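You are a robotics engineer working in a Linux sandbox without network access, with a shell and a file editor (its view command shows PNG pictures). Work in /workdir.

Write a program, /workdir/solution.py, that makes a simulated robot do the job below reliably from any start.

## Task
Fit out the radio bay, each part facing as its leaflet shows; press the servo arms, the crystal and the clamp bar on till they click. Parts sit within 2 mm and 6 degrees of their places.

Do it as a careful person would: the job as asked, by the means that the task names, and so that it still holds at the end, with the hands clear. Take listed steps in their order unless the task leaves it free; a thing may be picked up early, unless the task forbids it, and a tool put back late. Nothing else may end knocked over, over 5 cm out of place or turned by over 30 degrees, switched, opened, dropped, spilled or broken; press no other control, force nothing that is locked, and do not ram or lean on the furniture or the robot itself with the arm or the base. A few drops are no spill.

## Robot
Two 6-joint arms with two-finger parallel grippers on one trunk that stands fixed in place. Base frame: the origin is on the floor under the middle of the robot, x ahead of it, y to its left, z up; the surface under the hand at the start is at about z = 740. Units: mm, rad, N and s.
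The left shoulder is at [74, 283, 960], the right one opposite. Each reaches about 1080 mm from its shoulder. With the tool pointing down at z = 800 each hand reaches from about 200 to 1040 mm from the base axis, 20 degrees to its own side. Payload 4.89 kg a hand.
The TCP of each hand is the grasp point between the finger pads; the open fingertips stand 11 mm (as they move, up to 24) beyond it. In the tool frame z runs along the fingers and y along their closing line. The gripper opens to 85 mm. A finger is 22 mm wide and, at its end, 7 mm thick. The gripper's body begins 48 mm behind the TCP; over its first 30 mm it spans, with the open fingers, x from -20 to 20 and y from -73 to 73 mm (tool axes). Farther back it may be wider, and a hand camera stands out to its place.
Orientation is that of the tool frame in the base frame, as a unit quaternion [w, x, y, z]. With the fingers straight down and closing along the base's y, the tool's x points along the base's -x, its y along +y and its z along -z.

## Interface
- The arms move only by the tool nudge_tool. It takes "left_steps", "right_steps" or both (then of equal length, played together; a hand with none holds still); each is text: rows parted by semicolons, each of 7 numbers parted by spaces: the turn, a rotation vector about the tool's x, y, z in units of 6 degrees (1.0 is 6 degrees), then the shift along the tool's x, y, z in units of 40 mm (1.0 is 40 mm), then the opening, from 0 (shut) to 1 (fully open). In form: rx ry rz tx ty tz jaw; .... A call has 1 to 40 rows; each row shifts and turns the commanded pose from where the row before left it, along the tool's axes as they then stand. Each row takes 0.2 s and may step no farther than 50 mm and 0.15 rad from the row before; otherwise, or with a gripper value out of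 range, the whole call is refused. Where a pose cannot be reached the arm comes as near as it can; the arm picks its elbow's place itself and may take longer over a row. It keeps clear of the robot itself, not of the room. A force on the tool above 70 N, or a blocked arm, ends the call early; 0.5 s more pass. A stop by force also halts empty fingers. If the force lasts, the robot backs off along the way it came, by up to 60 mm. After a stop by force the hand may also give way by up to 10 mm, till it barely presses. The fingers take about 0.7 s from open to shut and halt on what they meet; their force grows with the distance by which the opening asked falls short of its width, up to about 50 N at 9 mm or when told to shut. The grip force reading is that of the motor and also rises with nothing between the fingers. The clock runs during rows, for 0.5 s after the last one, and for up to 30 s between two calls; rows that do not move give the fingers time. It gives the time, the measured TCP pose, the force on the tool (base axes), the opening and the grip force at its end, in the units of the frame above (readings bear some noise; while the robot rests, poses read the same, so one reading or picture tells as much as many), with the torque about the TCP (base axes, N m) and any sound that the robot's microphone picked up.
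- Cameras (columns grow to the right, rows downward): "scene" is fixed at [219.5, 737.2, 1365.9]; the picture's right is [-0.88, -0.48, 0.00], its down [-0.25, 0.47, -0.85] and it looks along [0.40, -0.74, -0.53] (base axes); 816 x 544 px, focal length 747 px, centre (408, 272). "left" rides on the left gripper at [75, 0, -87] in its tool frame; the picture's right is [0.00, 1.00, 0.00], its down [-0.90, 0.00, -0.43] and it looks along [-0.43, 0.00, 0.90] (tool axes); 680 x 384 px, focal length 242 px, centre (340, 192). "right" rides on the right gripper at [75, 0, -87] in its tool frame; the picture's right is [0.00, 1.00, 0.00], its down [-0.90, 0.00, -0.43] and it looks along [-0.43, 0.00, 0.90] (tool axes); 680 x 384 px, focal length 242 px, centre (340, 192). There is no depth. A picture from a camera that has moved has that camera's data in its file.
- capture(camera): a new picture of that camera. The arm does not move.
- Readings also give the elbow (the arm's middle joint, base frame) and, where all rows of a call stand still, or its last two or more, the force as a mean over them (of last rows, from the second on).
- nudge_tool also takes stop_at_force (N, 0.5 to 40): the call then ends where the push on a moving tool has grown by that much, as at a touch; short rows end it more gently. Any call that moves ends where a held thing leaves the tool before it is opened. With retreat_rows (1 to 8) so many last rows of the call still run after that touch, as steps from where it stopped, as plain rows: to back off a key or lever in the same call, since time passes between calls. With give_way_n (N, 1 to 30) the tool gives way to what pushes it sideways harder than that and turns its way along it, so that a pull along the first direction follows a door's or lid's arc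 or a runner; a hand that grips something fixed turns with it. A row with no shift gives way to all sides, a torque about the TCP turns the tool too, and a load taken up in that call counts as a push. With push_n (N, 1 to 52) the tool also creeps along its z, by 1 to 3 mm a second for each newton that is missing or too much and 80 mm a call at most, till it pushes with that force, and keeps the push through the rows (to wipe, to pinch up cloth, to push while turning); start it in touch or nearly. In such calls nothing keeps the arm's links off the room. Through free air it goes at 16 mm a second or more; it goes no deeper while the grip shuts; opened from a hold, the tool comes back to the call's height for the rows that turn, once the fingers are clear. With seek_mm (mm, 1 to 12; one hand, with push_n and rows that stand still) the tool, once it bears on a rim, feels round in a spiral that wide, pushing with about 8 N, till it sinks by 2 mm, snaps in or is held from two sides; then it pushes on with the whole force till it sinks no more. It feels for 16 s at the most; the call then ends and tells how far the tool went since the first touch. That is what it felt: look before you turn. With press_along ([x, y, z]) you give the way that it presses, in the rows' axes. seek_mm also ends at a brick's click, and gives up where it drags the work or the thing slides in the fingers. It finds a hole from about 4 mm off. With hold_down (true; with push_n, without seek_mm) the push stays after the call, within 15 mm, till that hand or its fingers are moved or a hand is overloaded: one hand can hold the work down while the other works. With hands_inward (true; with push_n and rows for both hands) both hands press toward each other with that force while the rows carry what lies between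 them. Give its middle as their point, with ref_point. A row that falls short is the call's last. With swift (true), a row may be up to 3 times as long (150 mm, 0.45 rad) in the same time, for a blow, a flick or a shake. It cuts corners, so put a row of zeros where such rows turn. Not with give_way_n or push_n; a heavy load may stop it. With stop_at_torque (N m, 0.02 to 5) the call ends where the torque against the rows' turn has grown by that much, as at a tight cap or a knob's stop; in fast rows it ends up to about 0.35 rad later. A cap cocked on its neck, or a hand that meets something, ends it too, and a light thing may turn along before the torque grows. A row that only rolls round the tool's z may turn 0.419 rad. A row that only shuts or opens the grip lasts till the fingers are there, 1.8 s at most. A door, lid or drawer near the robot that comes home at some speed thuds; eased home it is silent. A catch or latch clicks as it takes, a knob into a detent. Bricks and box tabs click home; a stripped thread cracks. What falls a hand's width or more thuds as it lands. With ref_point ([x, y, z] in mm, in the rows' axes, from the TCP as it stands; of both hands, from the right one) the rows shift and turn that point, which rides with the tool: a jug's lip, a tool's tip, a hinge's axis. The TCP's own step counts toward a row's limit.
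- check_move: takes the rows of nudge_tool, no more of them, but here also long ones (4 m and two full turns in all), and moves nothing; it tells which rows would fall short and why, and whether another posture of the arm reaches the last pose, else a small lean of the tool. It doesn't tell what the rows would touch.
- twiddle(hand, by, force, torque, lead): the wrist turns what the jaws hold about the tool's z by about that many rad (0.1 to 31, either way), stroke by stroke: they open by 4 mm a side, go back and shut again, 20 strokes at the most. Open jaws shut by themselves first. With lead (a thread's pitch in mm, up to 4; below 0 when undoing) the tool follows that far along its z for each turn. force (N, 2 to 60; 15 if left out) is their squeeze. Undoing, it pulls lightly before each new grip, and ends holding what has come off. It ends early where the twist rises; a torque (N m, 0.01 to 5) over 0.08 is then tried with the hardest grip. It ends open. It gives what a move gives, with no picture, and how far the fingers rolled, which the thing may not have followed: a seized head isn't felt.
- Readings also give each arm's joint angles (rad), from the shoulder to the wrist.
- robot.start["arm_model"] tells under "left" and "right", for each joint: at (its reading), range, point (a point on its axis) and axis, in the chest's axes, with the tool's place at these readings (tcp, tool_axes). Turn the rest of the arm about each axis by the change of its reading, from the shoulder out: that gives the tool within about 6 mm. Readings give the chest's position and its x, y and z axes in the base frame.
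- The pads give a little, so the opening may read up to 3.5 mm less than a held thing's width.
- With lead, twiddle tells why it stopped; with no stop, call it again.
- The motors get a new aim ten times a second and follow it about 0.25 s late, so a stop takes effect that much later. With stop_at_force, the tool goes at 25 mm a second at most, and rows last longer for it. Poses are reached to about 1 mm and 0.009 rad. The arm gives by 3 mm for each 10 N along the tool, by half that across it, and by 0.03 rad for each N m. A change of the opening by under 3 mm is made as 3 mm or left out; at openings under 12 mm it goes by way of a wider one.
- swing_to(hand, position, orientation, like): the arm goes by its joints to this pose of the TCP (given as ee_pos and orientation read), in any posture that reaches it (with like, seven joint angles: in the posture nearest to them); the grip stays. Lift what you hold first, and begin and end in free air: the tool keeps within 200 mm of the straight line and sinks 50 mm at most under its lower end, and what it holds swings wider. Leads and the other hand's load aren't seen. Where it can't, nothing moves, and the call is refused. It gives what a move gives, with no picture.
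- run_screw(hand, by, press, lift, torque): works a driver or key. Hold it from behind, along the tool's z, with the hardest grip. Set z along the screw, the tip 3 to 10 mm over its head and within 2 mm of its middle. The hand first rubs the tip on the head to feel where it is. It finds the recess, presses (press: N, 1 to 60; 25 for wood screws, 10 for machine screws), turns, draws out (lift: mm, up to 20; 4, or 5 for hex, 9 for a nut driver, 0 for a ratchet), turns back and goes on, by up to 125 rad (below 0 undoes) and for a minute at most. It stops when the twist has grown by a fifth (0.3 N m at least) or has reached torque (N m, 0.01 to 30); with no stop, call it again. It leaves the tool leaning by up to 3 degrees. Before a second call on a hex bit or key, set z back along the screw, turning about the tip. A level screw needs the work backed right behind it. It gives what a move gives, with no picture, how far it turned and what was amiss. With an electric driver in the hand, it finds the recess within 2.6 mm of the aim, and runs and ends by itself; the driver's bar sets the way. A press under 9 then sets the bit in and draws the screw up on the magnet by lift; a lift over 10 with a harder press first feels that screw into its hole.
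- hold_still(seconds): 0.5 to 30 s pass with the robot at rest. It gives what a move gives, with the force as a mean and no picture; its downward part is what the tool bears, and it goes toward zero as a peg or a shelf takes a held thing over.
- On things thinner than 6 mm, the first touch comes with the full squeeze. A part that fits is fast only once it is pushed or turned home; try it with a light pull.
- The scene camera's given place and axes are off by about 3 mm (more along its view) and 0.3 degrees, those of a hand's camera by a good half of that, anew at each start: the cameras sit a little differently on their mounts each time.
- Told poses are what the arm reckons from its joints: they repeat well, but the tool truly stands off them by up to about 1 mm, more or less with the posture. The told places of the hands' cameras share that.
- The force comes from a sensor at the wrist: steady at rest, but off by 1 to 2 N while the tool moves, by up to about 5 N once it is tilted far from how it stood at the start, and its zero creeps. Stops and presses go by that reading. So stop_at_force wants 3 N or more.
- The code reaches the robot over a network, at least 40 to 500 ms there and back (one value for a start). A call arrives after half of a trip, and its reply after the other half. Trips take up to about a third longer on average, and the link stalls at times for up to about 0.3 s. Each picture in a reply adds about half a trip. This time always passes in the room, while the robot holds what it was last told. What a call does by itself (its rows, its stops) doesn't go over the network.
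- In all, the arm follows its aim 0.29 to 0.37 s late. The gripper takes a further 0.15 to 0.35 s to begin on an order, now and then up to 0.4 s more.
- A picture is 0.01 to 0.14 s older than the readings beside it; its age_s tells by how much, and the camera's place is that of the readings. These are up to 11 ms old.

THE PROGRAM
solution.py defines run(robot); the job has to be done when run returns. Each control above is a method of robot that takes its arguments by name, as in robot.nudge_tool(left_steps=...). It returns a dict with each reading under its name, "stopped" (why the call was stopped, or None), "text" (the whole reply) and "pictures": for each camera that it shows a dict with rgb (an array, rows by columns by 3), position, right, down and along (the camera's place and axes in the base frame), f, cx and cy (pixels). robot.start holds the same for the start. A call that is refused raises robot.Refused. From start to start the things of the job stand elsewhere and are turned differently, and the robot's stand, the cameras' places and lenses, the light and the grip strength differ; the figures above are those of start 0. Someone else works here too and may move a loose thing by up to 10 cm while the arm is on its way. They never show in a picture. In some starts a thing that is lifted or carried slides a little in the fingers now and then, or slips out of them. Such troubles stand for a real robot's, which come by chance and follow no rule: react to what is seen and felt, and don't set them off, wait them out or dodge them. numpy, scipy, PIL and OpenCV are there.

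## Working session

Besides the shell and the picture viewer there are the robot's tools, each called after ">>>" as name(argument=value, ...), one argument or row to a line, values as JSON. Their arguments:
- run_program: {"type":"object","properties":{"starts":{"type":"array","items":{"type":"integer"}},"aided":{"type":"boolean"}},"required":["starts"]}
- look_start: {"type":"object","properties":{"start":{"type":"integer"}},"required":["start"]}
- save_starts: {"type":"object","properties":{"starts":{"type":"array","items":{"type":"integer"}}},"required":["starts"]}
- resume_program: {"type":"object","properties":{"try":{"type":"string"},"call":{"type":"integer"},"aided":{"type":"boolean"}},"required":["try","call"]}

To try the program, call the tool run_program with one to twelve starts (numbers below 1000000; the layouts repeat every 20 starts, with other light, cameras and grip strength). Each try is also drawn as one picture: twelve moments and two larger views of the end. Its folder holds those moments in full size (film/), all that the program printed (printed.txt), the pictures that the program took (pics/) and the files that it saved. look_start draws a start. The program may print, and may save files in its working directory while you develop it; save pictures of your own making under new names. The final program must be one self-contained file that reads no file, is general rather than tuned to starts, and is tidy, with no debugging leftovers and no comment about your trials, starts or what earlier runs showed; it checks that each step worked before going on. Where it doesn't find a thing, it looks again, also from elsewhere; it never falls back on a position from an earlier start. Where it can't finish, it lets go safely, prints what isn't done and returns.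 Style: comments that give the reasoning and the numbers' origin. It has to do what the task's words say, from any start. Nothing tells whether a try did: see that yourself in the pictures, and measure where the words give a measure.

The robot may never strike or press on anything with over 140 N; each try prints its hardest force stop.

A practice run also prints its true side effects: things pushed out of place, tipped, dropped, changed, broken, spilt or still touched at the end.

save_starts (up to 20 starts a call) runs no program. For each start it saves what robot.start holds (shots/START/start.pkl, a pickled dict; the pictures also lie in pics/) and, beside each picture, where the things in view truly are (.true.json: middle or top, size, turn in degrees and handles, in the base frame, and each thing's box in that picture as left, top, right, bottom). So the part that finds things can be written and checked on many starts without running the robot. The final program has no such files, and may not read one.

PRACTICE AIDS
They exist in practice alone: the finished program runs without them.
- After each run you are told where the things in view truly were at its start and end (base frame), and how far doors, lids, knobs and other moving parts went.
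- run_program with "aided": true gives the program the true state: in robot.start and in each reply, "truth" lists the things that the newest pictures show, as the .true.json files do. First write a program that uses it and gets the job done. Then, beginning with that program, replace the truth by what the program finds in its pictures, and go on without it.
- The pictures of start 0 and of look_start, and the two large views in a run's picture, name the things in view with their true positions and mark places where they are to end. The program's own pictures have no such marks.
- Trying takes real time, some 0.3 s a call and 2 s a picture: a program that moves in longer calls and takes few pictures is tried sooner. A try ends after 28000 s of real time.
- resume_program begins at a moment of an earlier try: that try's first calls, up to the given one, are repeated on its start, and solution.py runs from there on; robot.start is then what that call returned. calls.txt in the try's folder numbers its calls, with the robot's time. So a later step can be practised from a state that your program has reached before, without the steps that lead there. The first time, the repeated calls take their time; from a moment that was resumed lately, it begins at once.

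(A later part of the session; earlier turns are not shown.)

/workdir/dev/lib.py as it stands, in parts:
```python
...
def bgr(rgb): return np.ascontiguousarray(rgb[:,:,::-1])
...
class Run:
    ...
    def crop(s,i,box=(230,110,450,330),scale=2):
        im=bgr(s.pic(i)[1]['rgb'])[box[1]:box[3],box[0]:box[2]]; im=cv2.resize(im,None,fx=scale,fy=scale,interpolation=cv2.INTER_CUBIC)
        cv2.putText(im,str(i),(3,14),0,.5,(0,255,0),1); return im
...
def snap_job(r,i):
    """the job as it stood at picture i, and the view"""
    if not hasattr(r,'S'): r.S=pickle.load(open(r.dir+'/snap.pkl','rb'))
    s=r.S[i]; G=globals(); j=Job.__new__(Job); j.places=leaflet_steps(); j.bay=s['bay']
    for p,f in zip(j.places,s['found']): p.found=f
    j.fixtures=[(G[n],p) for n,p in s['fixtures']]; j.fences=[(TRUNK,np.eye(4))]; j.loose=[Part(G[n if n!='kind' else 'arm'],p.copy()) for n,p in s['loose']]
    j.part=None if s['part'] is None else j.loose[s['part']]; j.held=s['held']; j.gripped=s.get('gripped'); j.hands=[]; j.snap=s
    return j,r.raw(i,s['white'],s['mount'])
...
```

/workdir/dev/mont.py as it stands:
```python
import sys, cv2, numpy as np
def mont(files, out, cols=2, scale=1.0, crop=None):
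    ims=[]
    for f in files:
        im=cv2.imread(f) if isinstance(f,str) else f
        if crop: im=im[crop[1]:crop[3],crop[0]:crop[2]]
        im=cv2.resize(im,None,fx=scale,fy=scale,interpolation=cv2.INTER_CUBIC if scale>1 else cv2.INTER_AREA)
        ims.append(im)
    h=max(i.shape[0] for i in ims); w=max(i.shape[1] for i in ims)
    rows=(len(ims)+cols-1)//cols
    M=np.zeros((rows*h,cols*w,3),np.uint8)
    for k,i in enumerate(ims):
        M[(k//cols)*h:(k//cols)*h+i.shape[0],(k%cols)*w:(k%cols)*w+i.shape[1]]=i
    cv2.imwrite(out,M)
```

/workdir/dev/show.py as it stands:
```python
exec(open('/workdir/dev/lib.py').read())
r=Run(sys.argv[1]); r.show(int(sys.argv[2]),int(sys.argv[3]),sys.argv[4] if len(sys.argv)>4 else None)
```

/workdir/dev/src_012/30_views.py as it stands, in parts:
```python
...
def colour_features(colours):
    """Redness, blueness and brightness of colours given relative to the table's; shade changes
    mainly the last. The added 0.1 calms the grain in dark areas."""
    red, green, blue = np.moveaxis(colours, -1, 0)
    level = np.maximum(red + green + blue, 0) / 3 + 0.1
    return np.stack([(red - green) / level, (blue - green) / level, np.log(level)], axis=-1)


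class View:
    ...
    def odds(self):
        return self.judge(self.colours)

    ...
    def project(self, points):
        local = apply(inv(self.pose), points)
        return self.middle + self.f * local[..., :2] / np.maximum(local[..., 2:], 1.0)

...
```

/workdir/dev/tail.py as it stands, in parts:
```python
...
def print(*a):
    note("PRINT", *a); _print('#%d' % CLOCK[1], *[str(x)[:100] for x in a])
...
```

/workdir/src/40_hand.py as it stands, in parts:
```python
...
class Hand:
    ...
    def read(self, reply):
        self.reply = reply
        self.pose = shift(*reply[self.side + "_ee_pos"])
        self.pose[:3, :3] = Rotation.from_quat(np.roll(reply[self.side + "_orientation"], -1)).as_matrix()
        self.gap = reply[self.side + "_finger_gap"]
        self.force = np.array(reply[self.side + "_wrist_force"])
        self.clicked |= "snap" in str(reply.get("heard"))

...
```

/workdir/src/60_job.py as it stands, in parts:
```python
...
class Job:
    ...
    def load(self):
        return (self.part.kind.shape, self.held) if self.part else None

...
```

>>> run_program(
  starts=[220,221,222,223],
  aided=true,
)

```text
start 220: the program ran to its end; ended at 701 s after 293 calls; force stops 0; side effects: none; picture: runs/016_start220/film.png
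truly, at the start (base frame, mm): radio bay middle [734.0, 41.0, 781.0], turned -94.0 degrees; standard servo middle [649.0, 327.0, 762.0], turned 139.0 degrees; standard servo middle [723.0, 224.0, 762.0], turned 127.0 degrees; standard servo middle [734.0, 358.0, 762.0], turned 69.0 degrees; radio receiver middle [768.0, -197.0, 750.0], turned 164.0 degrees; receiver pack middle [594.0, -80.0, 754.0], turned 112.0 degrees; servo arm middle [525.0, 161.0, 765.0], turned -75.0 degrees; servo arm middle [535.0, 127.0, 765.0], turned -75.0 degrees; servo arm middle [544.0, 93.0, 765.0], turned -75.0 degrees; receiver crystal middle [613.0, 234.0, 743.0], turned 99.0 degrees; clamp bar middle [569.0, 1.0, 762.0], turned -75.0 degrees; green scrap tray middle [650.0, -310.0, 757.0], turned -90.0 degrees; small parts board middle [547.0, 81.0, 752.0], turned -75.0 degrees; spinner cone middle [690.0, -540.0, 894.0], turned -90.0 degrees; broken propeller middle [690.0, -533.0, 859.0], turned -90.0 degrees; drive plate middle [690.0, -540.0, 850.0], turned -90.0 degrees
truly, at the end (base frame, mm): radio bay middle [734.0, 41.0, 781.0], turned -94.0 degrees; standard servo middle [733.0, 29.0, 779.0], turned -94.0 degrees; standard servo middle [730.0, -16.0, 779.0], turned 86.0 degrees; standard servo middle [803.0, 198.0, 750.0], turned 112.0 degrees; receiver pack middle [594.0, -80.0, 754.0], turned 112.0 degrees; servo arm middle [525.0, 161.0, 765.0], turned -75.0 degrees; servo arm middle [535.0, 127.0, 765.0], turned -75.0 degrees; servo arm middle [544.0, 93.0, 765.0], turned -75.0 degrees; receiver crystal middle [613.0, 234.0, 743.0], turned 99.0 degrees; clamp bar middle [569.0, 1.0, 762.0], turned -75.0 degrees; spinner cone middle [690.0, -540.0, 894.0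], turned -90.0 degrees; broken propeller middle [690.0, -533.0, 859.0], turned -90.0 degrees; drive plate middle [690.0, -540.0, 850.0], turned -90.0 degrees; motor test stand middle [690.0, -540.0, 818.0], turned -90.0 degrees; green scrap tray middle [650.0, -310.0, 757.0], turned -90.0 degrees
#25 Trouble with a servo: dropped on purpose.
#71 Trouble with a servo: dropped on purpose.
#108 Trouble with a servo: the right hand was stopped: stopped in row 4 (right hand): the held thing left
#167 Trouble with a servo: there is no way to take the servo.
#180 Trouble with a servo: there is no way to take the servo.
#217 Trouble with a servo: there is no way to take the servo.
#254 Trouble with a servo: there is no way to take the servo.
#291 Trouble with a servo: there is no way to take the servo.
#292 Not done: servo, servo arm, servo arm, servo arm, receiver, crystal, pack, clamp bar

start 221: the program ran to its end; ended at 1433 s after 519 calls; force stops 0; side effects: none; picture: runs/016_start221/film.png
truly, at the start (base frame, mm): radio bay middle [666.0, -92.0, 781.0], turned -87.0 degrees; standard servo middle [375.0, -96.0, 762.0], turned -78.0 degrees; standard servo middle [389.0, 175.0, 762.0], turned -116.0 degrees; standard servo middle [470.0, 117.0, 762.0], turned 34.0 degrees; radio receiver middle [380.0, -162.0, 750.0], turned -47.0 degrees; receiver pack middle [532.0, -216.0, 754.0], turned 118.0 degrees; servo arm middle [520.0, 21.0, 765.0], turned -94.0 degrees; servo arm middle [517.0, -14.0, 765.0], turned -94.0 degrees; servo arm middle [515.0, -48.0, 765.0], turned -94.0 degrees; receiver crystal middle [606.0, 111.0, 743.0], turned 11.0 degrees; clamp bar middle [509.0, -143.0, 762.0], turned -94.0 degrees; green scrap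 tray middle [600.0, -460.0, 757.0], turned -90.0 degrees; small parts board middle [514.0, -61.0, 752.0], turned -94.0 degrees; spinner cone middle [640.0, -690.0, 894.0], turned -90.0 degrees; leaflet middle [866.0, -22.0, 873.0], turned -94.0 degrees; broken propeller middle [640.0, -683.0, 859.0], turned -90.0 degrees
truly, at the end (base frame, mm): radio bay middle [666.0, -92.0, 781.0], turned -87.0 degrees; standard servo middle [669.0, -149.0, 779.0], turned 93.0 degrees; standard servo middle [667.0, -104.0, 779.0], turned -87.0 degrees; standard servo middle [672.0, -194.0, 779.0], turned -87.0 degrees; radio receiver middle [380.0, -162.0, 750.0], turned -47.0 degrees; receiver pack middle [532.0, -216.0, 754.0], turned 118.0 degrees; servo arm middle [597.0, -160.0, 745.0], turned -6.0 degrees; servo arm middle [677.0, -104.0, 802.0], turned -87.0 degrees; servo arm middle [659.0, -149.0, 802.0], turned -88.0 degrees; receiver crystal middle [606.0, 111.0, 743.0], turned 11.0 degrees; clamp bar middle [509.0, -143.0, 762.0], turned -94.0 degrees; green scrap tray middle [600.0, -460.0, 757.0], turned -90.0 degrees; spinner cone middle [640.0, -690.0, 894.0], turned -90.0 degrees; folded blue t-shirt middle [570.0, 643.0, 771.0], turned -89.0 degrees; broken propeller middle [640.0, -683.0, 859.0], turned -90.0 degrees; drive plate middle [640.0, -690.0, 850.0], turned -90.0 degrees
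#24 Trouble with a servo: dropped on purpose.
#70 Trouble with a servo: dropped on purpose.
#160 Trouble with a servo: dropped on purpose.
#206 Trouble with a servo arm: dropped on purpose.
#259 Trouble with a servo arm: dropped on purpose.
#282 Trouble with a servo arm: the fingers have missed the servo arm.
#352 Trouble with a servo arm: the servo arm isn't where it was.
#373 Trouble with a servo arm: the servo arm isn't where it was.
#421 Trouble with a servo arm: the fingers have missed the servo arm.
#467 Trouble with a servo arm: the fingers have missed the servo arm.
#515 Trouble with a servo arm: the fingers have missed the servo arm.
#518 Not done: servo arm, receiver, crystal, pack, clamp bar

start 222: the program ran to its end; ended at 697 s after 256 calls; force stops 0; side effects: none; picture: runs/016_start222/film.png
truly, at the start (base frame, mm): radio bay middle [695.0, -6.0, 781.0], turned -87.0 degrees; standard servo middle [434.0, 195.0, 762.0], turned -119.0 degrees; standard servo middle [409.0, 19.0, 762.0], turned 36.0 degrees; standard servo middle [448.0, 306.0, 762.0], turned -32.0 degrees; radio receiver middle [566.0, -142.0, 750.0], turned -107.0 degrees; receiver pack middle [469.0, -85.0, 754.0], turned -146.0 degrees; servo arm middle [536.0, 172.0, 765.0], turned -90.0 degrees; servo arm middle [536.0, 137.0, 765.0], turned -90.0 degrees; servo arm middle [536.0, 102.0, 765.0], turned -90.0 degrees; receiver crystal middle [635.0, 277.0, 743.0], turned -2.0 degrees; clamp bar middle [535.0, 7.0, 762.0], turned -90.0 degrees; green scrap tray middle [600.0, -360.0, 757.0], turned -90.0 degrees; small parts board middle [536.0, 90.0, 752.0], turned -90.0 degrees; spinner cone middle [640.0, -590.0, 894.0], turned -90.0 degrees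; broken propeller middle [640.0, -583.0, 859.0], turned -90.0 degrees; leaflet middle [874.0, 19.0, 873.0], turned -90.0 degrees
truly, at the end (base frame, mm): radio bay middle [695.0, -6.0, 781.0], turned -87.0 degrees; standard servo middle [699.0, -63.0, 779.0], turned 93.0 degrees; standard servo middle [494.0, -42.0, 750.0], turned 157.0 degrees; standard servo middle [696.0, -18.0, 779.0], turned -87.0 degrees; radio receiver middle [566.0, -142.0, 750.0], turned -107.0 degrees; receiver pack middle [466.0, -87.0, 754.0], turned -144.0 degrees; servo arm middle [536.0, 172.0, 765.0], turned -90.0 degrees; servo arm middle [505.0, 160.0, 754.0], turned 130.0 degrees; servo arm middle [536.0, 102.0, 765.0], turned -90.0 degrees; receiver crystal middle [635.0, 277.0, 743.0], turned -2.0 degrees; clamp bar middle [535.0, 8.0, 762.0], turned -91.0 degrees; spinner cone middle [640.0, -590.0, 894.0], turned -90.0 degrees; broken propeller middle [640.0, -583.0, 859.0], turned -90.0 degrees; drive plate middle [640.0, -590.0, 850.0], turned -90.0 degrees; green scrap tray middle [600.0, -360.0, 757.0], turned -90.0 degrees; motor test stand middle [640.0, -590.0, 818.0], turned -90.0 degrees
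#25 Trouble with a servo: dropped on purpose.
#72 Trouble with a servo: dropped on purpose.
#130 Trouble with a servo: there is no way to take the servo.
#143 Trouble with a servo: there is no way to take the servo.
#180 Trouble with a servo: there is no way to take the servo.
#217 Trouble with a servo: there is no way to take the servo.
#254 Trouble with a servo: there is no way to take the servo.
#255 Not done: servo, servo arm, servo arm, servo arm, receiver, crystal, pack, clamp bar

start 223: the simulator could not run this start; take another
```

```bash
cd /workdir && grep -h "DROP\|PRINT\| survey\| plan" runs/016_start220/notes.txt | sed 's/\[servo arm [^]]*\] [^]]*\]\]//g; s/\.00//g' | cut -c1-330 | head -30; cat dev/pics.py
```

```text
#13 23s survey [   [clamp bar [569 3 758] [0 0 1]] [servo [734 359 740] [0 0 1]] [servo [723 226 740] [0 0 1]] [servo [650 328 740] [0 0 1]] [receiver [769 -195 740] [0 0 1]] [pack [595 -79 740] [0 0 1]] [crystal [611 246 744] [-1 -0 -0]]]
#13 23s plan servo left True 32 [734.15 359.46 740.  ] [ 0. -0. -1.] [0. 0. 0.]
#24 69s DROP servo [733.4 226.8 887.4]
#25 70s PRINT Trouble with a servo: dropped on purpose.
#40 95s survey [   [clamp bar [569 3 758] [0 0 1]] [servo [798 224 750] [-1 -0 -0]] [servo [650 328 740] [0 0 1]] [servo [728 225 740] [0 0 1]] [receiver [769 -195 740] [0 0 1]] [pack [595 -79 740] [0 0 1]] [crystal [612 247 744] [-1 -0 -0]]]
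#40 95s plan servo left True 32 [649.94 328.38 740.  ] [-0. -0. -1.] [0. 0. 0.]
#60 155s plan servo left True 32 [727.76 225.14 740.  ] [-0. -0. -1.] [0. 0. 0.]
#70 172s DROP servo [726.9 190.5 886.4]
#71 174s PRINT Trouble with a servo: dropped on purpose.
#86 197s survey [   [clamp bar [569 3 758] [0 0 1]] [servo [801 221 750] [-1 -0 -0]] [servo [805 247 750] [-1 -0 -0]] [receiver [769 -195 740] [0 0 1]] [pack [595 -79 740] [0 0 1]] [crystal [610 246 744] [-1 -0 -0]]]
#86 197s plan servo left False 65.80 [804.52 247.15 750.1 ] [ 0.71  0.05 -0.71] [400.   0. 740.]
#99 259s plan servo right True 32 [400.   0. 740.] [ 0.  0. -1.] [0. 0. 0.]
#108 276s PRINT Trouble with a servo: the right hand was stopped: stopped in row 4 (right hand): the held thing left the tool; the commanded pose is now the measured one.
#147 338s survey [   [clamp bar [569 3 758] [0 0 1]] [servo [803 221 750] [-1 -0 -0]] [servo [399 -6 740] [0 0 1]] [receiver [768 -195 740] [0 0 1]] [pack [595 -79 740] [0 0 1]] [crystal [612 246 744] [-1 -0 -0]]]
#147 338s plan servo right True 32 [398.97  -6.09 740.  ] [ 0.  0. -1.] [0. 0. 0.]
#167 406s PRINT Trouble with a servo: there is no way to take the servo.
#180 428s survey [   [clamp bar [569 3 758] [0 0 1]] [servo [803 222 750] [-1 -0 -0]] [receiver [769 -196 740] [0 0 1]] [pack [595 -79 740] [0 0 1]] [crystal [612 246 744] [-1 -0 -0]]]
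#180 428s PRINT Trouble with a servo: there is no way to take the servo.
#217 499s survey [   [clamp bar [569 3 758] [0 0 1]] [servo [803 221 750] [-1 -0 -0]] [receiver [768 -195 740] [0 0 1]] [pack [595 -79 740] [0 0 1]] [crystal [612 246 744] [-1 -0 -0]]]
#217 499s PRINT Trouble with a servo: there is no way to take the servo.
#254 584s survey [   [clamp bar [569 2 758] [0 0 1]] [servo [803 222 750] [-1 -0 -0]] [receiver [768 -196 740] [0 0 1]] [pack [594 -79 740] [0 0 1]] [crystal [612 246 744] [-1 -0 -0]]]
#254 584s PRINT Trouble with a servo: there is no way to take the servo.
#291 667s survey [   [clamp bar [569 3 758] [0 0 1]] [servo [803 221 750] [-1 -0 -0]] [receiver [768 -195 740] [0 0 1]] [pack [595 -79 740] [0 0 1]] [crystal [612 246 744] [-1 -0 -0]]]
#291 667s PRINT Trouble with a servo: there is no way to take the servo.
#292 700s PRINT Not done: servo, servo arm, servo arm, servo arm, receiver, crystal, pack, clamp bar
exec(open('/workdir/dev/lib.py').read())
ims=[]; full=False
for a in sys.argv[1:]:
    if a=='full': full=True
    elif a.startswith('s'): r=Run(a)
    else: ims.append(r.crop(int(a),(0,0,680,384),1) if full else r.crop(int(a),(255,130,425,300),2))
mont(ims,'dev/m1.png',2 if full else 4)
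```

```bash
cd /workdir && python dev/pics.py full start220 179 175 && cp dev/m1.png /tmp/a.png && python dev/pics.py full start222 142 132 && python -c "
import cv2,numpy as np
cv2.imwrite('dev/m1.png',np.vstack([cv2.imread('/tmp/a.png'),cv2.imread('dev/m1.png')]))"
```

```text
Traceback (most recent call last):
  File "/workdir/dev/pics.py", line 6, in <module>
    else: ims.append(r.crop(int(a),(0,0,680,384),1) if full else r.crop(int(a),(255,130,425,300),2))
                     ~~~~~~^^^^^^^^^^^^^^^^^^^^^^^^
  File "<string>", line 90, in crop
  File "<string>", line 64, in pic
KeyError: 'camera'
```

View /workdir/dev/m1.png

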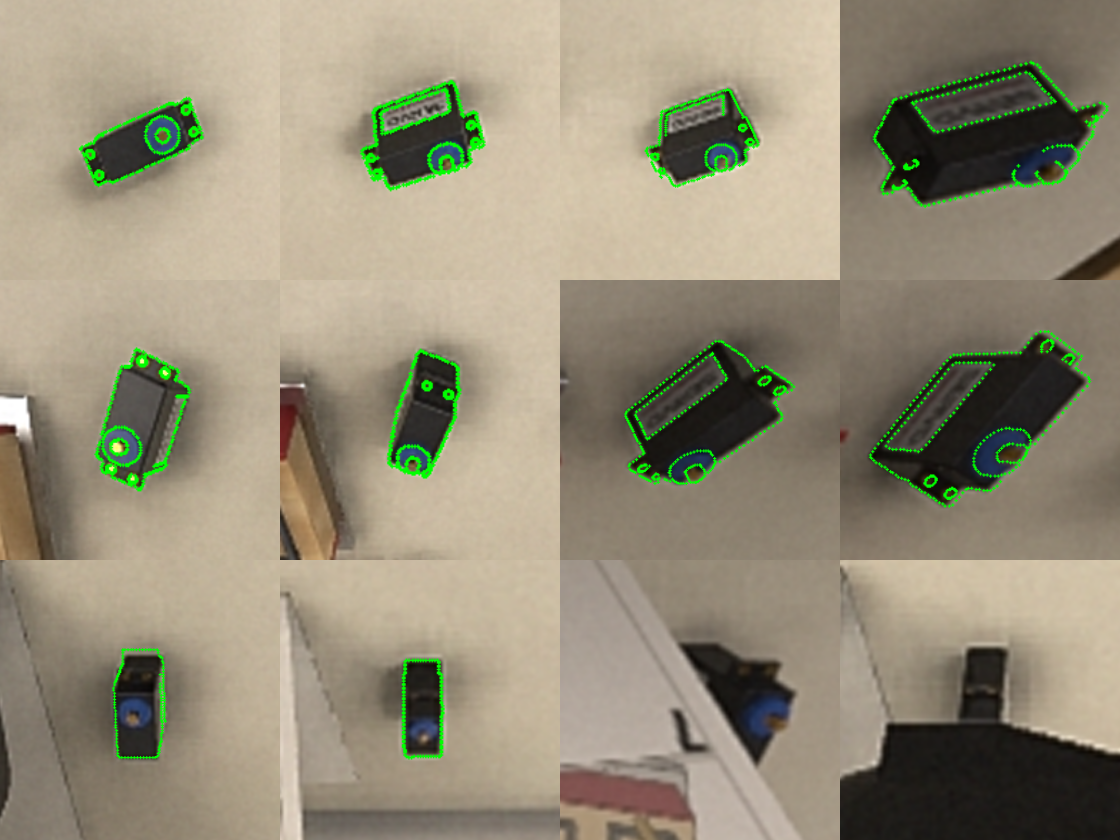

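```bash
cd /workdir && cat > dev/pics.py <<'E'
exec(open('/workdir/dev/lib.py').read())
ims=[]; full=False
for a in sys.argv[1:]:
    if a=='full': full=True
    elif a.startswith('s'): r=Run(a)
    else:
        i=int(a)
        while r.log[i][0]!='capture': i-=1
        ims.append(r.crop(i,(0,0,680,384),1) if full else r.crop(i,(255,130,425,300),2))
mont(ims,'dev/m1.png',2 if full else 4)
E
python dev/pics.py full start220 180 178 start222 143 141 132 134
```

```text
(no output)
```

View /workdir/dev/m1.png

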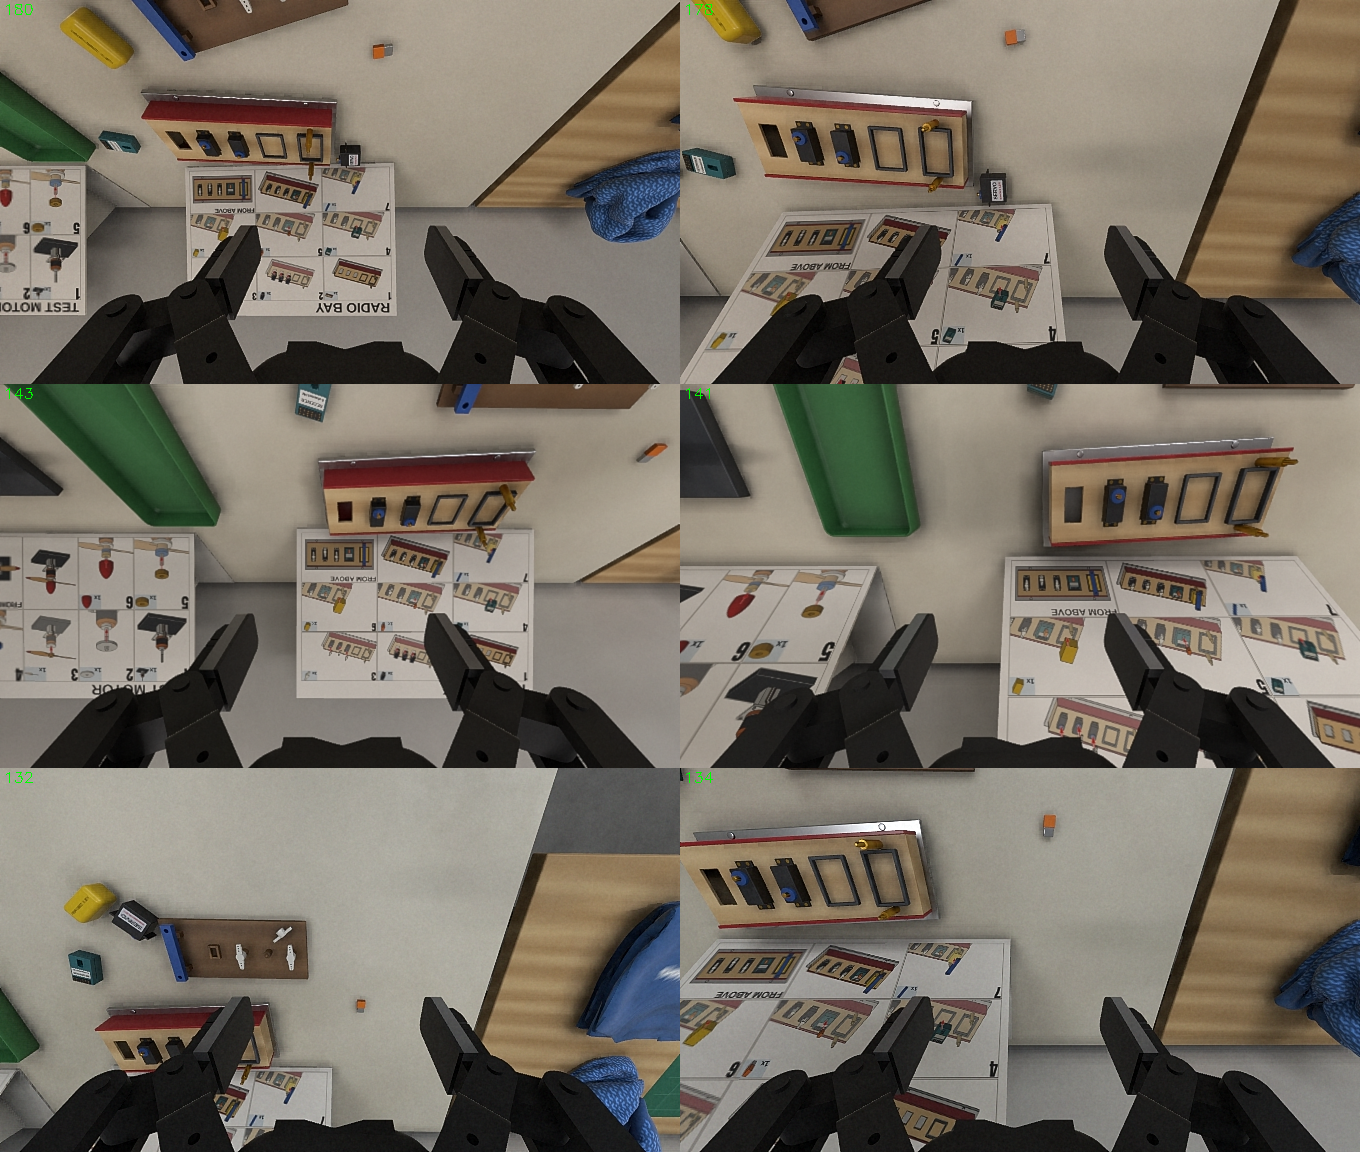

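```bash
cd /workdir && python dev/show.py start221 203 285 "servo arm" | grep -v "trial\|propped\| bay " | sed 's/\.00//g' | cut -c1-210 | grep -v "rows.*gap 85\|^2[0-9]* look.*intool \[.*2[0-9][0-9]\.[0-9 ]*\]"
```

```text
203 r rows 4 {} -> [519.8  21.3 801.5] F [-0.1 -0.1 -0.1] gap 11.6 
204 r rows 5 {} -> [613.2 -54.1 862.2] F [-0.1 -0.5 -0.6] gap 11.6 
205 r rows 1 {} -> [613.  -53.9 862.2] F [-0.6 -0.4 -0.1] gap 20.5 
       #205 568s DROP servo arm [613.  -53.9 862.2]
206 r rows 1 {} -> [613.  -53.9 862.3] F [-0.1 -0.1 -0.1] gap 0.0 
       #206 569s PRINT Trouble with a servo arm: dropped on purpose.
207 r rows 1 {} -> [613.  -53.9 862.3] F [-0.3 -0.2  0.1] gap 21.9 
208 r rows 3 {} -> [611.9 -54.  892.4] F [-0.1 -0.1 -0.1] gap 21.9 
209 r rows 8 {} -> [ 469.3 -170.4  984.4] F [ 0.  -0.3  0. ] gap 84.8 
211 r rows 9 {} -> [ 729.5 -170.4  984.5] F [-0.1 -0.3 -0.4] gap 84.8 
213 r rows 10 {} -> [ 560.  -115.6  999.9] F [-1.1 -0.2  0.7] gap 84.8 
214 look r true [515.0, -48.0, 765.0] yaw -94.0 tilt 0 intool [171.77  66.5  166.88]
215 r rows 11 {} -> [ 449.8 -450.  1050.5] F [ 0.3  0.1 -0.4] gap 84.8 
221 look l true [517.0, -14.0, 765.0] yaw -94.0 tilt 0 intool [ 168.3  -199.34  168.61]
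       #221 597s survey [[servo arm [517 -13 760] [0 0 1]] [servo arm [514 -48 760] [0 0 1]] [clamp bar [509 -143 758] [0 0 1.
       #221 597s plan servo arm right True 23.40 [516.64 -12.94 759.9 ] [-0. -0. -1.] [0. 0. 0.]
223 r rows 15 {} -> [516.4 -13.  858.9] F [-0.5 -0.5  0. ] gap 23.5 
224 look r true [517.0, -14.0, 765.0] yaw -94.0 tilt 0 intool [-0.46 -0.4  93.91]
       #224 623s sight servo arm [0.79 0.73] [ 0.55  0.4   0.    0.   -0.   -0.17]
225 r rows 3 {'stop_at_': 8} -> [517.5 -14.1 821.3] F [ 0.3 -0.4  0.4] gap 23.5 
226 look r true [517.0, -14.0, 765.0] yaw -94.0 tilt 0 intool [ 0.73 -0.05 56.3 ]
       #226 627s sight servo arm [0.81 0.74] [ 0.11  0.26  0.    0.    0.   -0.03]
227 r rows 4 {'stop_at_': 6} -> [517.5 -13.9 786.6] F [-0.1  0.   0. ] gap 23.5 
228 r rows 1 {} -> [517.4 -13.9 786.7] F [0.  0.1 0.1] gap 11.6 
229 look r true [517.0, -14.0, 765.0] yaw -94.0 tilt 0 intool [ 0.35 -0.17 21.7 ]
       #229 633s held [0.66 0.63 0.64] [-0.19 -0.25 -0.01] [-0.01 -0.02 -0.04]
230 r rows 4 {} -> [517.3 -14.  801.2] F [ 0.  -0.3 -0.4] gap 11.6 
231 r rows 9 {} -> [ 675.3 -104.3  861.3] F [-0.6 -0.6 -0.4] gap 11.6 
232 look r true [675.0, -104.0, 840.0] yaw -87.0 tilt 0 intool [ 0.2   0.31 21.3 ]
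       #232 639s held [0.56 0.53 0.49 0.54] [ 0.02  0.03 -0.02] [-0.01 -0.01 -0.  ]
233 r rows 3 {'stop_at_': 6} -> [ 676.4 -104.1  834.8] F [-0.3 -0.4  0.4] gap 11.6 
234 look r true [676.0, -104.0, 813.0] yaw -87.0 tilt 0 intool [ 0.26  0.12 21.8 ]
       #234 643s held [0.55 0.52 0.52 0.52] [ 0.03 -0.03 -0.1 ] [-0.   -0.05 -0.13]
235 r rows 3 {'stop_at_': 6} -> [ 676.7 -104.1  831.8] F [-0.2 -0.6  0.1] gap 11.6 
236 r rows 4 {'stop_at_': 10, 'give_way': 2} -> [ 676.8 -104.1  824.9] F [-0.5 -0.7  4.5] gap 11.6 
237 look r true [677.0, -104.0, 803.0] yaw -87.0 tilt 0 intool [-0.29  0.09 21.9 ]
       #237 648s held [0.55 0.51 0.50 0.51] [ 0.02 -0.07 -0.03] [-0.    0.02 -0.01]
       #237 648s in? [ 0.46  0.14  0.34 -0.12 -0.09 -0.34] [-0.5 -0.7  4.5]
238 r rows 1 {} -> [ 676.9 -104.   824.9] F [ 0.  -0.3  0. ] gap 21.6 
239 r rows 3 {} -> [ 676.6 -103.8  857.1] F [ 0.2 -0.6 -0.6] gap 21.6 
240 r rows 1 {} -> [ 676.6 -103.8  857. ] F [ 0.4 -0.4 -0.5] gap 60.5 
241 look r true [677.0, -104.0, 803.0] yaw -87.0 tilt 0 intool [-0.61 -0.23 54.  ]
       #241 655s place servo arm 0.80 True [ 0.34  0.27  0.04 -0.01  0.01  0.04]
242 r rows 1 {} -> [ 676.6 -103.8  857. ] F [ 0.  -0.1 -0.7] gap 0.0 
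243 r rows 3 {'stop_at_': 6} -> [ 676.7 -104.   837.9] F [-0.4 -0.4  0.3] gap 0.0 
244 r rows 4 {'stop_at_': 5} -> [ 676.9 -104.   831.4] F [-0.7 -0.1  1.1] gap 0.0  4 (right hand): the force on the tool changed by as much as was asked; the commanded pose now l
245 r rows 4 {'push_n': 20} -> [ 676.9 -103.6  829.9] F [-6.2 -2.7 19.8] gap 0.0 
       #245 665s HEARD snap
       #245 665s pushed 20 [-6.2 -2.7 19.8] 829.90 True
246 r rows 3 {} -> [ 677.  -104.   860.9] F [-0.3  0.1 -0.5] gap 0.0 
247 r rows 1 {} -> [ 677.1 -104.   860.9] F [-0.1  0.  -0.4] gap 60.5 
248 look r true [677.0, -104.0, 802.0] yaw -87.0 tilt 0 intool [-0.14 -0.   58.9 ]
       #248 669s place servo arm 0.79 True [ 0.13 -0.26  0.03 -0.14  0.04 -0.05]
       #248 669s plan servo arm right True 23.40 [514.39 -47.85 759.9 ] [-0. -0. -1.] [0. 0. 0.]
249 r rows 7 {} -> [513.9 -47.8 859.7] F [-0.1 -0.6 -0.3] gap 23.2 
250 look r true [515.0, -48.0, 765.0] yaw -94.0 tilt 0 intool [-1.12 -0.32 94.7 ]
       #250 673s sight servo arm [0.79 0.74] [0.72 0.54 0.   0.   0.   0.21]
251 r rows 3 {'stop_at_': 8} -> [514.9 -48.8 821.3] F [-0.5 -0.1 -0.2] gap 23.2 
252 look r true [515.0, -48.0, 765.0] yaw -94.0 tilt 0 intool [-0.05  0.69 56.3 ]
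       #252 677s sight servo arm [0.81 0.78] [ 0.18 -0.08  0.   -0.    0.   -0.  ]
253 r rows 4 {'stop_at_': 6} -> [515.4 -48.4 786.8] F [-0.2 -0.7 -0.3] gap 23.2 
254 r rows 1 {} -> [515.5 -48.4 786.9] F [-0.6 -0.5  0.2] gap 11.6 
255 look r true [515.0, -48.0, 765.0] yaw -94.0 tilt 0 intool [ 0.52  0.32 21.9 ]
       #255 683s held [0.63 0.60 0.59] [-0.38 -0.27 -0.02] [-0.01 -0.01 -0.07]
256 r rows 4 {} -> [515.6 -48.5 801.3] F [ 0.3  0.4 -0.4] gap 11.6 
257 r rows 3 {} -> [543.9 -68.8 862.2] F [-0.3  0.  -0.6] gap 11.6 
258 r rows 1 {} -> [543.8 -68.7 862.1] F [-0.8  0.  -0.6] gap 20.5 
       #258 689s HEARD thud
       #258 689s DROP servo arm [543.8 -68.7 862.1]
259 r rows 1 {} -> [543.8 -68.7 862.1] F [-0.2  0.1 -0.5] gap 0.0 
       #259 690s PRINT Trouble with a servo arm: dropped on purpose.
260 r rows 1 {} -> [543.8 -68.7 862.1] F [-0.4 -0.3 -0.1] gap 21.9 
261 r rows 3 {} -> [543.6 -68.9 892.3] F [-0.3 -0.1 -0.8] gap 21.9 
265 look r true [677.0, -104.0, 802.0] yaw -87.0 tilt 0 intool [ 53.07  66.37 182.97]
272 look l true [677.0, -104.0, 802.0] yaw -87.0 tilt 0 intool [  54.41 -343.42  183.2 ]
274 look l true [544.0, -33.0, 753.0] yaw -84.0 tilt 0 intool [ 153.76 -219.3   192.96]
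       #274 717s survey [[clamp bar [509 -143 758] [0 0 1]] [receiver [380 -165 763] [-0 -1 -0]] [pack [533 -222 745] [0 0 1.0
       #274 717s plan servo arm right True 18.40 [542.56 -30.62 751.88] [-0.05  0.42 -0.91] [0. 0. 0.]
276 r rows 13 {} -> [549.4 -82.2 864.2] F [-1.2  0.6  0.9] gap 18.1 
277 look r true [544.0, -33.0, 753.0] yaw -84.0 tilt 0 intool [ -0.61  -1.91 121.7 ]
       #277 755s sight servo arm [0.58 0.44] [-0.58 -0.19  0.27 -0.18 -0.   -0.39]
278 r rows 4 {'stop_at_': 8} -> [545.8 -58.2 809.9] F [-0.7  0.8  0.2] gap 18.1 
279 look r true [544.0, -33.0, 753.0] yaw -84.0 tilt 0 intool [-1.05 -0.89 62.24]
       #279 760s sight servo arm [0.61 0.38] [-0.11  0.61  0.05 -0.02 -0.   -0.04]
280 r rows 4 {'stop_at_': 6} -> [543.5 -43.9 778.2] F [-1.1  0.5  0.6] gap 18.1 
281 r rows 1 {} -> [543.7 -43.4 778.7] F [-0.8 -0.1  2. ] gap 0.0 
282 r rows 1 {} -> [543.7 -43.4 778.7] F [-0.7  0.6  0.8] gap 18.1 
       #282 767s PRINT Trouble with a servo arm: the fingers have missed the servo arm.
283 r rows 5 {} -> [548.1 -82.3 864. ] F [-0.8  1.   0.5] gap 18.1 
```

```bash
cd /workdir && sed -n '/^#274/p' runs/016_start221/notes.txt | grep -v "propped \[\]" | cut -c1-200 | grep -v "pack\|crystal\|tray" | head -70;  python dev/pics.py full start221 263 270 279 277
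```

```text
#274 717s trial bay 740.00 [0. 0. 1.] [664.93 -92.25 781.45] 0.74 0.74
#274 717s propped [[[ 600.86 -459.61  757.5 ] [0. 0. 1.] 0.47] [[ 599.87 -462.3   757.5 ] [-0. -0.  1.] 0.44]]
#274 717s trial board 740.00 [0. 0. 1.] [513.96 -60.99 749.95] 0.71 0.71
#274 717s trial board 740.00 [0. 0. 1.] [518.34 -56.44 749.95] 0.12 0.12
#274 717s trial board 740.00 [0. 0. 1.] [514.68 -49.73 749.95] 0.60 0.60
#274 717s trial receiver 740.00 [0. 0. 1.] [ 379.72 -161.8   749.6 ] 0.63 0.63
#274 717s trial receiver 740.00 [0. 0. 1.] [ 379.71 -161.8   749.6 ] 0.64 0.64
#274 717s trial receiver 740.00 [-1. -0. -0.] [ 377.59 -158.14  755.  ] 0.39 0.39
#274 717s trial receiver 740.00 [-1. -0. -0.] [ 378.21 -160.61  755.  ] 0.23 0.23
#274 717s trial receiver 740.00 [-1. -0. -0.] [ 377.62 -158.16  755.  ] 0.38 0.38
#274 717s trial receiver 740.00 [1. 0. 0.] [ 370.46 -162.6   755.  ] 0.17 0.17
#274 717s trial receiver 740.00 [1. 0. 0.] [ 377.61 -158.18  755.  ] 0.29 0.29
#274 717s trial receiver 740.00 [1. 0. 0.] [ 377.61 -158.18  755.  ] 0.29 0.29
#274 717s trial receiver 740.00 [1. 0. 0.] [ 371.24 -168.82  755.  ] 0.20 0.20
#274 717s trial receiver 740.00 [0. 1. 0.] [ 373.05 -171.87  763.  ] 0.66 0.66
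#274 717s trial receiver 740.00 [0. 1. 0.] [ 373.78 -171.16  763.  ] 0.65 0.65
#274 717s trial receiver 740.00 [0. 1. 0.] [ 373.71 -171.23  763.  ] 0.67 0.67
#274 717s trial receiver 740.00 [0. 1. 0.] [ 373.05 -171.86  763.  ] 0.66 0.66
#274 717s trial receiver 740.00 [-0. -1. -0.] [ 373.65 -171.31  763.  ] 0.64 0.64
#274 717s trial receiver 740.00 [-0. -1. -0.] [ 373.05 -171.85  763.  ] 0.67 0.67
#274 717s trial receiver 740.00 [-0. -1. -0.] [ 373.06 -171.85  763.  ] 0.67 0.67
#274 717s trial receiver 740.00 [-0. -1. -0.] [ 379.21 -168.77  763.  ] 0.41 0.41
#274 717s trial receiver 740.00 [-0. -0. -1.] [ 379.71 -162.03  749.6 ] 0.58 0.58
#274 717s trial receiver 740.00 [-0. -0. -1.] [ 379.71 -162.03  749.6 ] 0.59 0.59
#274 717s trial receiver 740.00 [-0. -0. -1.] [ 379.7  -162.03  749.6 ] 0.59 0.59
#274 717s trial receiver 740.00 [-0. -0. -1.] [ 379.71 -162.03  749.6 ] 0.59 0.59
#274 717s propped [[[ 529.78 -214.9   759.07] [ 0.08 -0.04  1.  ] 0.59] [[ 529.82 -214.92  759.05] [ 0.08 -0.04  1.  ] 0.60] [[ 529.99 -215.92  757.95] [-0.49  0.    0.87] 0.75]]
#274 717s trial servo arm 740.00 [0. 0. 1.] [ 579.5  -122.59  744.7 ] 0.34 0.34
#274 717s trial servo arm 740.00 [0. 0. 1.] [ 579.39 -122.79  744.7 ] 0.33 0.33
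#274 717s trial servo arm 740.00 [-0. -0. -1.] [ 581.05 -123.12  744.7 ] 0.43 0.43
#274 717s trial servo arm 740.00 [-0. -0. -1.] [ 581.01 -123.08  744.7 ] 0.43 0.43
#274 717s trial servo arm 740.00 [-0. -0. -1.] [ 570.02 -122.12  744.7 ] 0.26 0.22
#274 717s trial servo arm 740.00 [-1. -0. -0.] [ 576.97 -122.47  745.7 ] 0.50 0.50
#274 717s trial servo arm 740.00 [-1. -0. -0.] [ 582.21 -122.98  745.7 ] 0.40 0.40
#274 717s propped [[[ 577.47 -122.82  746.25] [-0.94  0.12 -0.32] 0.43] [[ 579.29 -122.86  745.69] [ 0.51  0.   -0.86] 0.53] [[ 579.81 -122.43  744.76] [-0.52 -0.11 -0.85] 0.45]]
#274 717s trial servo arm 747.65 [0. 0. 1.] [544.61 -34.64 752.35] 0.27 0.27
#274 717s trial servo arm 747.65 [0. 0. 1.] [544.67 -34.82 752.35] 0.27 0.27
#274 717s trial servo arm 747.65 [-0. -0. -1.] [563.8  -43.65 752.35] 0.11 0.11
#274 717s trial servo arm 747.65 [-0. -0. -1.] [561.79 -41.99 752.35] 0.17 0.17
#274 717s trial servo arm 747.65 [-1. -0. -0.] [545.3  -34.14 753.35] 0.27 0.27
#274 717s trial servo arm 747.65 [-1. -0. -0.] [544.23 -32.39 753.35] 0.23 0.23
#274 717s propped [[[543.39 -36.25 759.03] [-0.98  0.02 -0.22] 0.25] [[542.81 -32.58 756.15] [0.42 0.01 0.91] 0.54] [[542.82 -32.47 756.19] [-0.47 -0.01  0.88] 0.54]]
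#274 717s trial servo arm 740.00 [-0. -0. -1.] [ 371.77 -142.89  744.7 ] 0.14 0.13
#274 717s trial servo arm 786.00 [0. 0. 1.] [ 381.56 -157.18  790.7 ] 0.24 0.23
#274 717s trial servo arm 786.00 [0. 0. 1.] [ 382.16 -157.8   790.7 ] 0.22 0.21
#274 717s trial servo arm 786.00 [0. 0. 1.] [ 382.78 -158.39  790.7 ] 0.25 0.24
#274 717s trial servo arm 786.00 [0. 0. 1.] [ 383.11 -158.55  790.7 ] 0.28 0.27
#274 717s trial servo arm 786.00 [-0. -0. -1.] [ 373.82 -146.77  790.7 ] 0.20 0.15
#274 717s trial servo arm 786.00 [-0. -0. -1.] [ 398.02 -170.42  790.7 ] 0.25 0.16
#274 717s trial servo arm 786.00 [-0. -0. -1.] [ 376.77 -151.43  790.7 ] 0.19 0.18
#274 717s trial servo arm 786.00 [-0. -0. -1.] [ 376.61 -149.93  790.7 ] 0.21 0.17
#274 717s trial servo arm 786.00 [-1. -0. -0.] [ 370.43 -149.41  791.7 ] 0.19 0.17
#274 717s trial servo arm 786.00 [-1. -0. -0.] [ 380.88 -155.37  791.7 ] 0.24 0.18
#274 717s trial servo arm 786.00 [-1. -0. -0.] [ 380.95 -155.4   791.7 ] 0.32 0.25
#274 717s trial servo arm 786.00 [-1. -0. -0.] [ 379.36 -154.92  791.7 ] 0.26 0.23
#274 717s trial servo arm 740.00 [0. 0. 1.] [315.35  99.82 744.7 ] 0.00 0.00
#274 717s trial servo arm 740.00 [0. 0. 1.] [306.66  99.48 744.7 ] 0.00 0.00
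#274 717s trial servo arm 740.00 [-0. -0. -1.] [313.68  89.79 744.7 ] 0.00 0.00
#274 717s trial servo arm 740.00 [-0. -0. -1.] [304.4   83.21 744.7 ] 0.00 0.00
#274 717s trial servo arm 740.00 [-0. -0. -1.] [313.4   90.28 744.7 ] 0.00 0.00
#274 717s trial servo arm 740.00 [-0. -0. -1.] [304.92  81.22 744.7 ] 0.00 0.00
#274 717s trial servo arm 740.00 [-1. -0. -0.] [314.09  88.13 745.7 ] 0.00 0.00
#274 717s trial servo arm 740.00 [-1. -0. -0.] [303.59  80.06 745.7 ] 0.00 0.00
#274 717s trial servo arm 740.00 [-1. -0. -0.] [316.09  96.35 745.7 ] 0.00 0.00
#274 717s trial servo arm 740.00 [-1. -0. -0.] [307.12  98.43 745.7 ] 0.00 0.00
#274 717s trial servo arm 740.00 [0. 0. 1.] [315.6  199.02 744.7 ] 0.00 0.00
#274 717s trial servo arm 740.00 [0. 0. 1.] [308.53 204.67 744.7 ] 0.00 0.00
#274 717s trial servo arm 740.00 [0. 0. 1.] [315.94 195.83 744.7 ] 0.00 0.00
#274 717s trial servo arm 740.00 [-0. -0. -1.] [311.88 184.97 744.7 ] 0.00 0.00
#274 717s trial servo arm 740.00 [-0. -0. -1.] [302.82 190.66 744.7 ] 0.00 0.00
```

View /workdir/dev/m1.png

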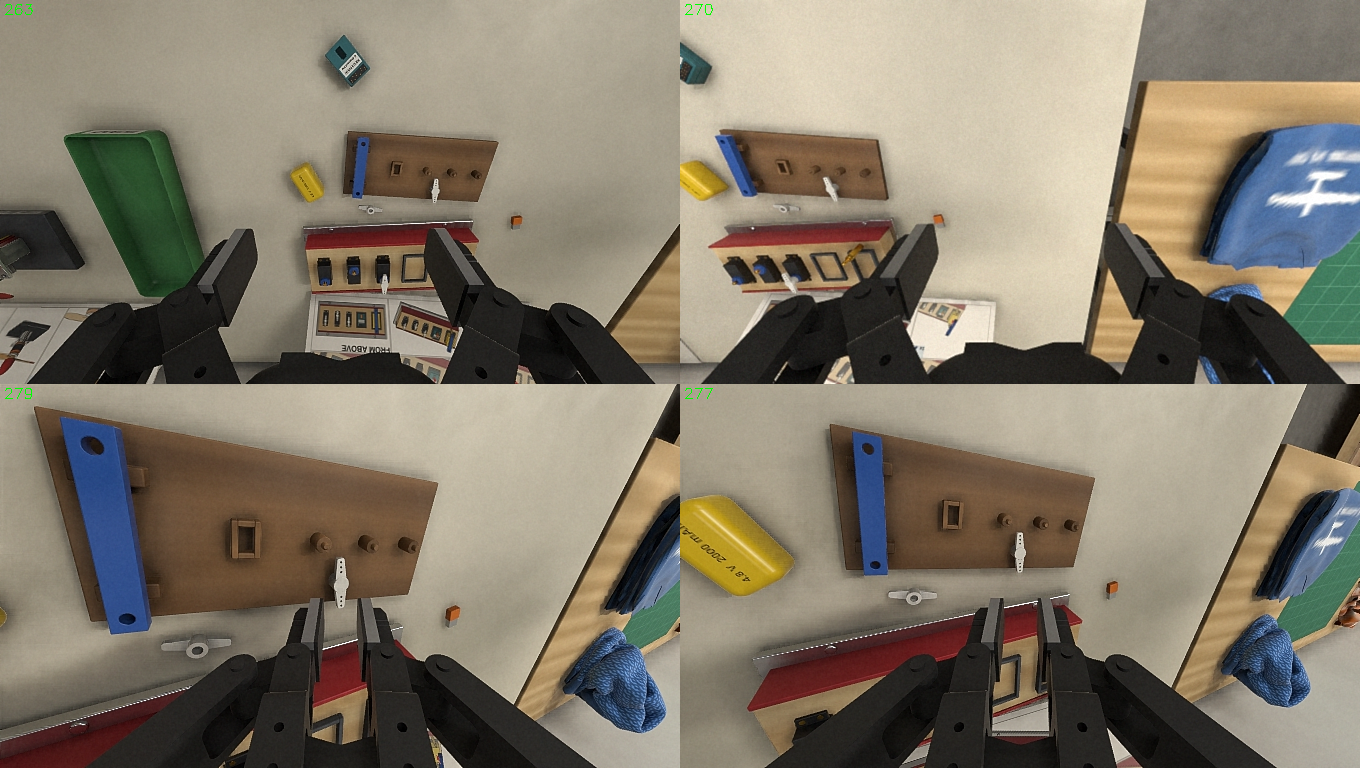

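```bash
cd /workdir && sed -n '/^#3[4-9][0-9]\|^#[45]/p' runs/016_start221/notes.txt | grep "plan\|sight\|PRINT" | cut -c1-170; cat > dev/t23.py <<'E'
exec(open('/workdir/dev/lib.py').read())
r=Run(sys.argv[1]); ims=[]
for i in map(int,sys.argv[2:]):
    j,v=snap_job(r,i); ts=[t for t in r.log[i][2]['truth'] if t['name']=='servo arm' and t['centre'][2]<750]; print(i,ts)
    if not ts: continue
    c=v.project(np.array(ts[0]['centre'])).astype(int); R=int(30*v.f/np.linalg.norm(v.pose[:3,3]-ts[0]['centre']))
    sl=np.s_[max(0,c[1]-R):c[1]+R,max(0,c[0]-R):c[0]+R]; F=colour_features(v.colours)[sl]
    row=[bgr(v.rgb)[sl],np.dstack([v.odds[sl][...,k]*255 for k in (WHITE,PALE,STEEL)]).astype(np.uint8),np.clip(128+F[...,1:2].repeat(3,2)*1500,0,255).astype(np.uint8)]
    ims.append(np.vstack([cv2.resize(x,(220,220),interpolation=cv2.INTER_NEAREST) for x in row]))
cv2.imwrite('dev/m1.png',np.hstack(ims))
E
python - <<'E'
import pickle
S=pickle.load(open('/workdir/runs/016_start221/snap.pkl','rb')); print([(i,s['by']) for i,s in S.items() if i>345 and s['by']!='survey'])
E
```

```text
#42 142s sight servo [0.80 0.31] [-0.42  0.86 -0.   -0.   -0.    0.52]
#44 146s sight servo [0.84 0.30] [ 0.03  0.02 -0.   -0.   -0.    0.11]
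#59 176s plan servo right True 32.00 [374.74 -96.68 742.4 ] [ 0.    0.01 -1.  ] [0. 0. 0.]
#348 923s plan servo arm right False 18.40 [ 581.78 -124.51  749.4 ] [ 0.1   0.61 -0.79] [383.32   3.32 758.8 ]
#350 930s sight servo arm [0.40 0.36 0.24 0.00] [-1.17 -0.73  0.   -0.   -0.    0.5 ]
#352 937s sight servo arm [0.34 0.31 0.20 0.10] [ 0.14 -0.67 -0.   -0.   -0.    0.5 ]
#352 937s PRINT Trouble with a servo arm: the servo arm isn't where it was.
#366 968s plan servo arm right False 49.60 [ 576.2  -122.62  750.6 ] [-0.1   0.02 -0.99] [480.  155.3 745.7]
#369 1001s sight servo arm [0.40 0.46 0.27 0.00] [ -7.54   0.38   4.72  95.42  -1.19 152.49]
#369 1001s plan servo arm right False 49.60 [ 585.05 -123.67  750.6 ] [ 0.22 -0.04 -0.97] [483.32 156.68 745.7 ]
#371 1005s sight servo arm [0.59 0.55] [-0.09  0.44  0.06 -0.08  0.   -0.13]
#373 1010s sight servo arm [0.32 0.27 -0.08 0.10] [ 0.09 -0.02 -0.06 -0.37  0.   -0.59]
#373 1010s PRINT Trouble with a servo arm: the servo arm isn't where it was.
#411 1087s plan servo arm right False 49.60 [ 582.61 -152.47  750.  ] [ 0.48 -0.11 -0.87] [380.    0.  749.4]
#414 1124s sight servo arm [0.40 0.49 0.21 0.00] [ -6.73   0.76   3.79  87.16   0.81 154.65]
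#414 1124s plan servo arm right False 49.60 [ 590.32 -153.35  750.  ] [ 0.27 -0.04 -0.96] [380.    4.7 745.7]
#416 1134s sight servo arm [0.63 0.53] [-0.24  0.16  0.14  0.66  0.01  1.17]
#418 1138s sight servo arm [0.52 0.44 0.42 0.47] [-0.05 -0.06  0.03  0.01  0.    0.02]
#421 1150s PRINT Trouble with a servo arm: the fingers have missed the servo arm.
#459 1223s plan servo arm right False 49.60 [ 595.   -154.43  749.13] [ 0.66 -0.19 -0.73] [379.04  -4.6  745.7 ]
#462 1266s sight servo arm [0.68 0.53] [ 0.2   0.15 -0.21 -0.1   0.01 -0.1 ]
#464 1272s sight servo arm [0.51 0.39 0.32 0.15] [-0.05 -0.35  0.02 -0.43  0.03 -0.41]
#467 1283s PRINT Trouble with a servo arm: the fingers have missed the servo arm.
#505 1356s plan servo arm right False 44.60 [ 586.52 -159.83  749.32] [-0.03 -0.01 -1.  ] [379.75  -4.69 745.7 ]
#508 1394s sight servo arm [0.54 0.54 0.46 0.00] [ -7.09  -0.16   7.88 133.78   2.1  120.34]
#508 1394s plan servo arm right False 49.60 [ 597.1  -160.5   749.32] [ 0.67 -0.02 -0.74] [380.24   4.69 745.7 ]
#510 1403s sight servo arm [0.58 0.49] [ 0.01  0.05 -0.01 -0.22 -0.   -0.2 ]
#512 1409s sight servo arm [0.49 0.40 0.32 0.42] [ 0.04 -0.06 -0.04  0.1   0.    0.09]
#515 1420s PRINT Trouble with a servo arm: the fingers have missed the servo arm.
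#518 1432s PRINT Not done: servo arm, receiver, crystal, pack, clamp bar
[(348, 'inspect'), (350, 'take'), (352, 'take'), (369, 'take'), (371, 'take'), (373, 'take'), (414, 'take'), (416, 'take'), (418, 'take'), (462, 'take'), (464, 'take'), (508, 'take'), (510, 'take'), (512, 'take')]
```

```bash
cd /workdir && python dev/t23.py start221 263 350 352 369 418 510
```

```text
263 [{'name': 'servo arm', 'centre': [581.0, -123.0, 745.0], 'size': [12.0, 38.0, 10.0], 'yaw': -9.0, 'tilt': 180, 'foot_top_z': [740.0, 749.0]}]
350 [{'name': 'servo arm', 'centre': [581.0, -123.0, 745.0], 'size': [12.0, 38.0, 10.0], 'yaw': -9.0, 'tilt': 180, 'foot_top_z': [740.0, 749.0]}]
352 [{'name': 'servo arm', 'centre': [581.0, -123.0, 745.0], 'size': [12.0, 38.0, 10.0], 'yaw': -9.0, 'tilt': 180, 'foot_top_z': [740.0, 749.0]}]
369 [{'name': 'servo arm', 'centre': [581.0, -123.0, 745.0], 'size': [12.0, 38.0, 10.0], 'yaw': -9.0, 'tilt': 180, 'foot_top_z': [740.0, 749.0]}]
418 [{'name': 'servo arm', 'centre': [587.0, -153.0, 745.0], 'size': [12.0, 38.0, 10.0], 'yaw': -11.0, 'tilt': 180, 'foot_top_z': [740.0, 749.0]}]
510 [{'name': 'servo arm', 'centre': [592.0, -160.0, 745.0], 'size': [12.0, 38.0, 10.0], 'yaw': -3.0, 'tilt': 180, 'foot_top_z': [740.0, 749.0]}]
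```

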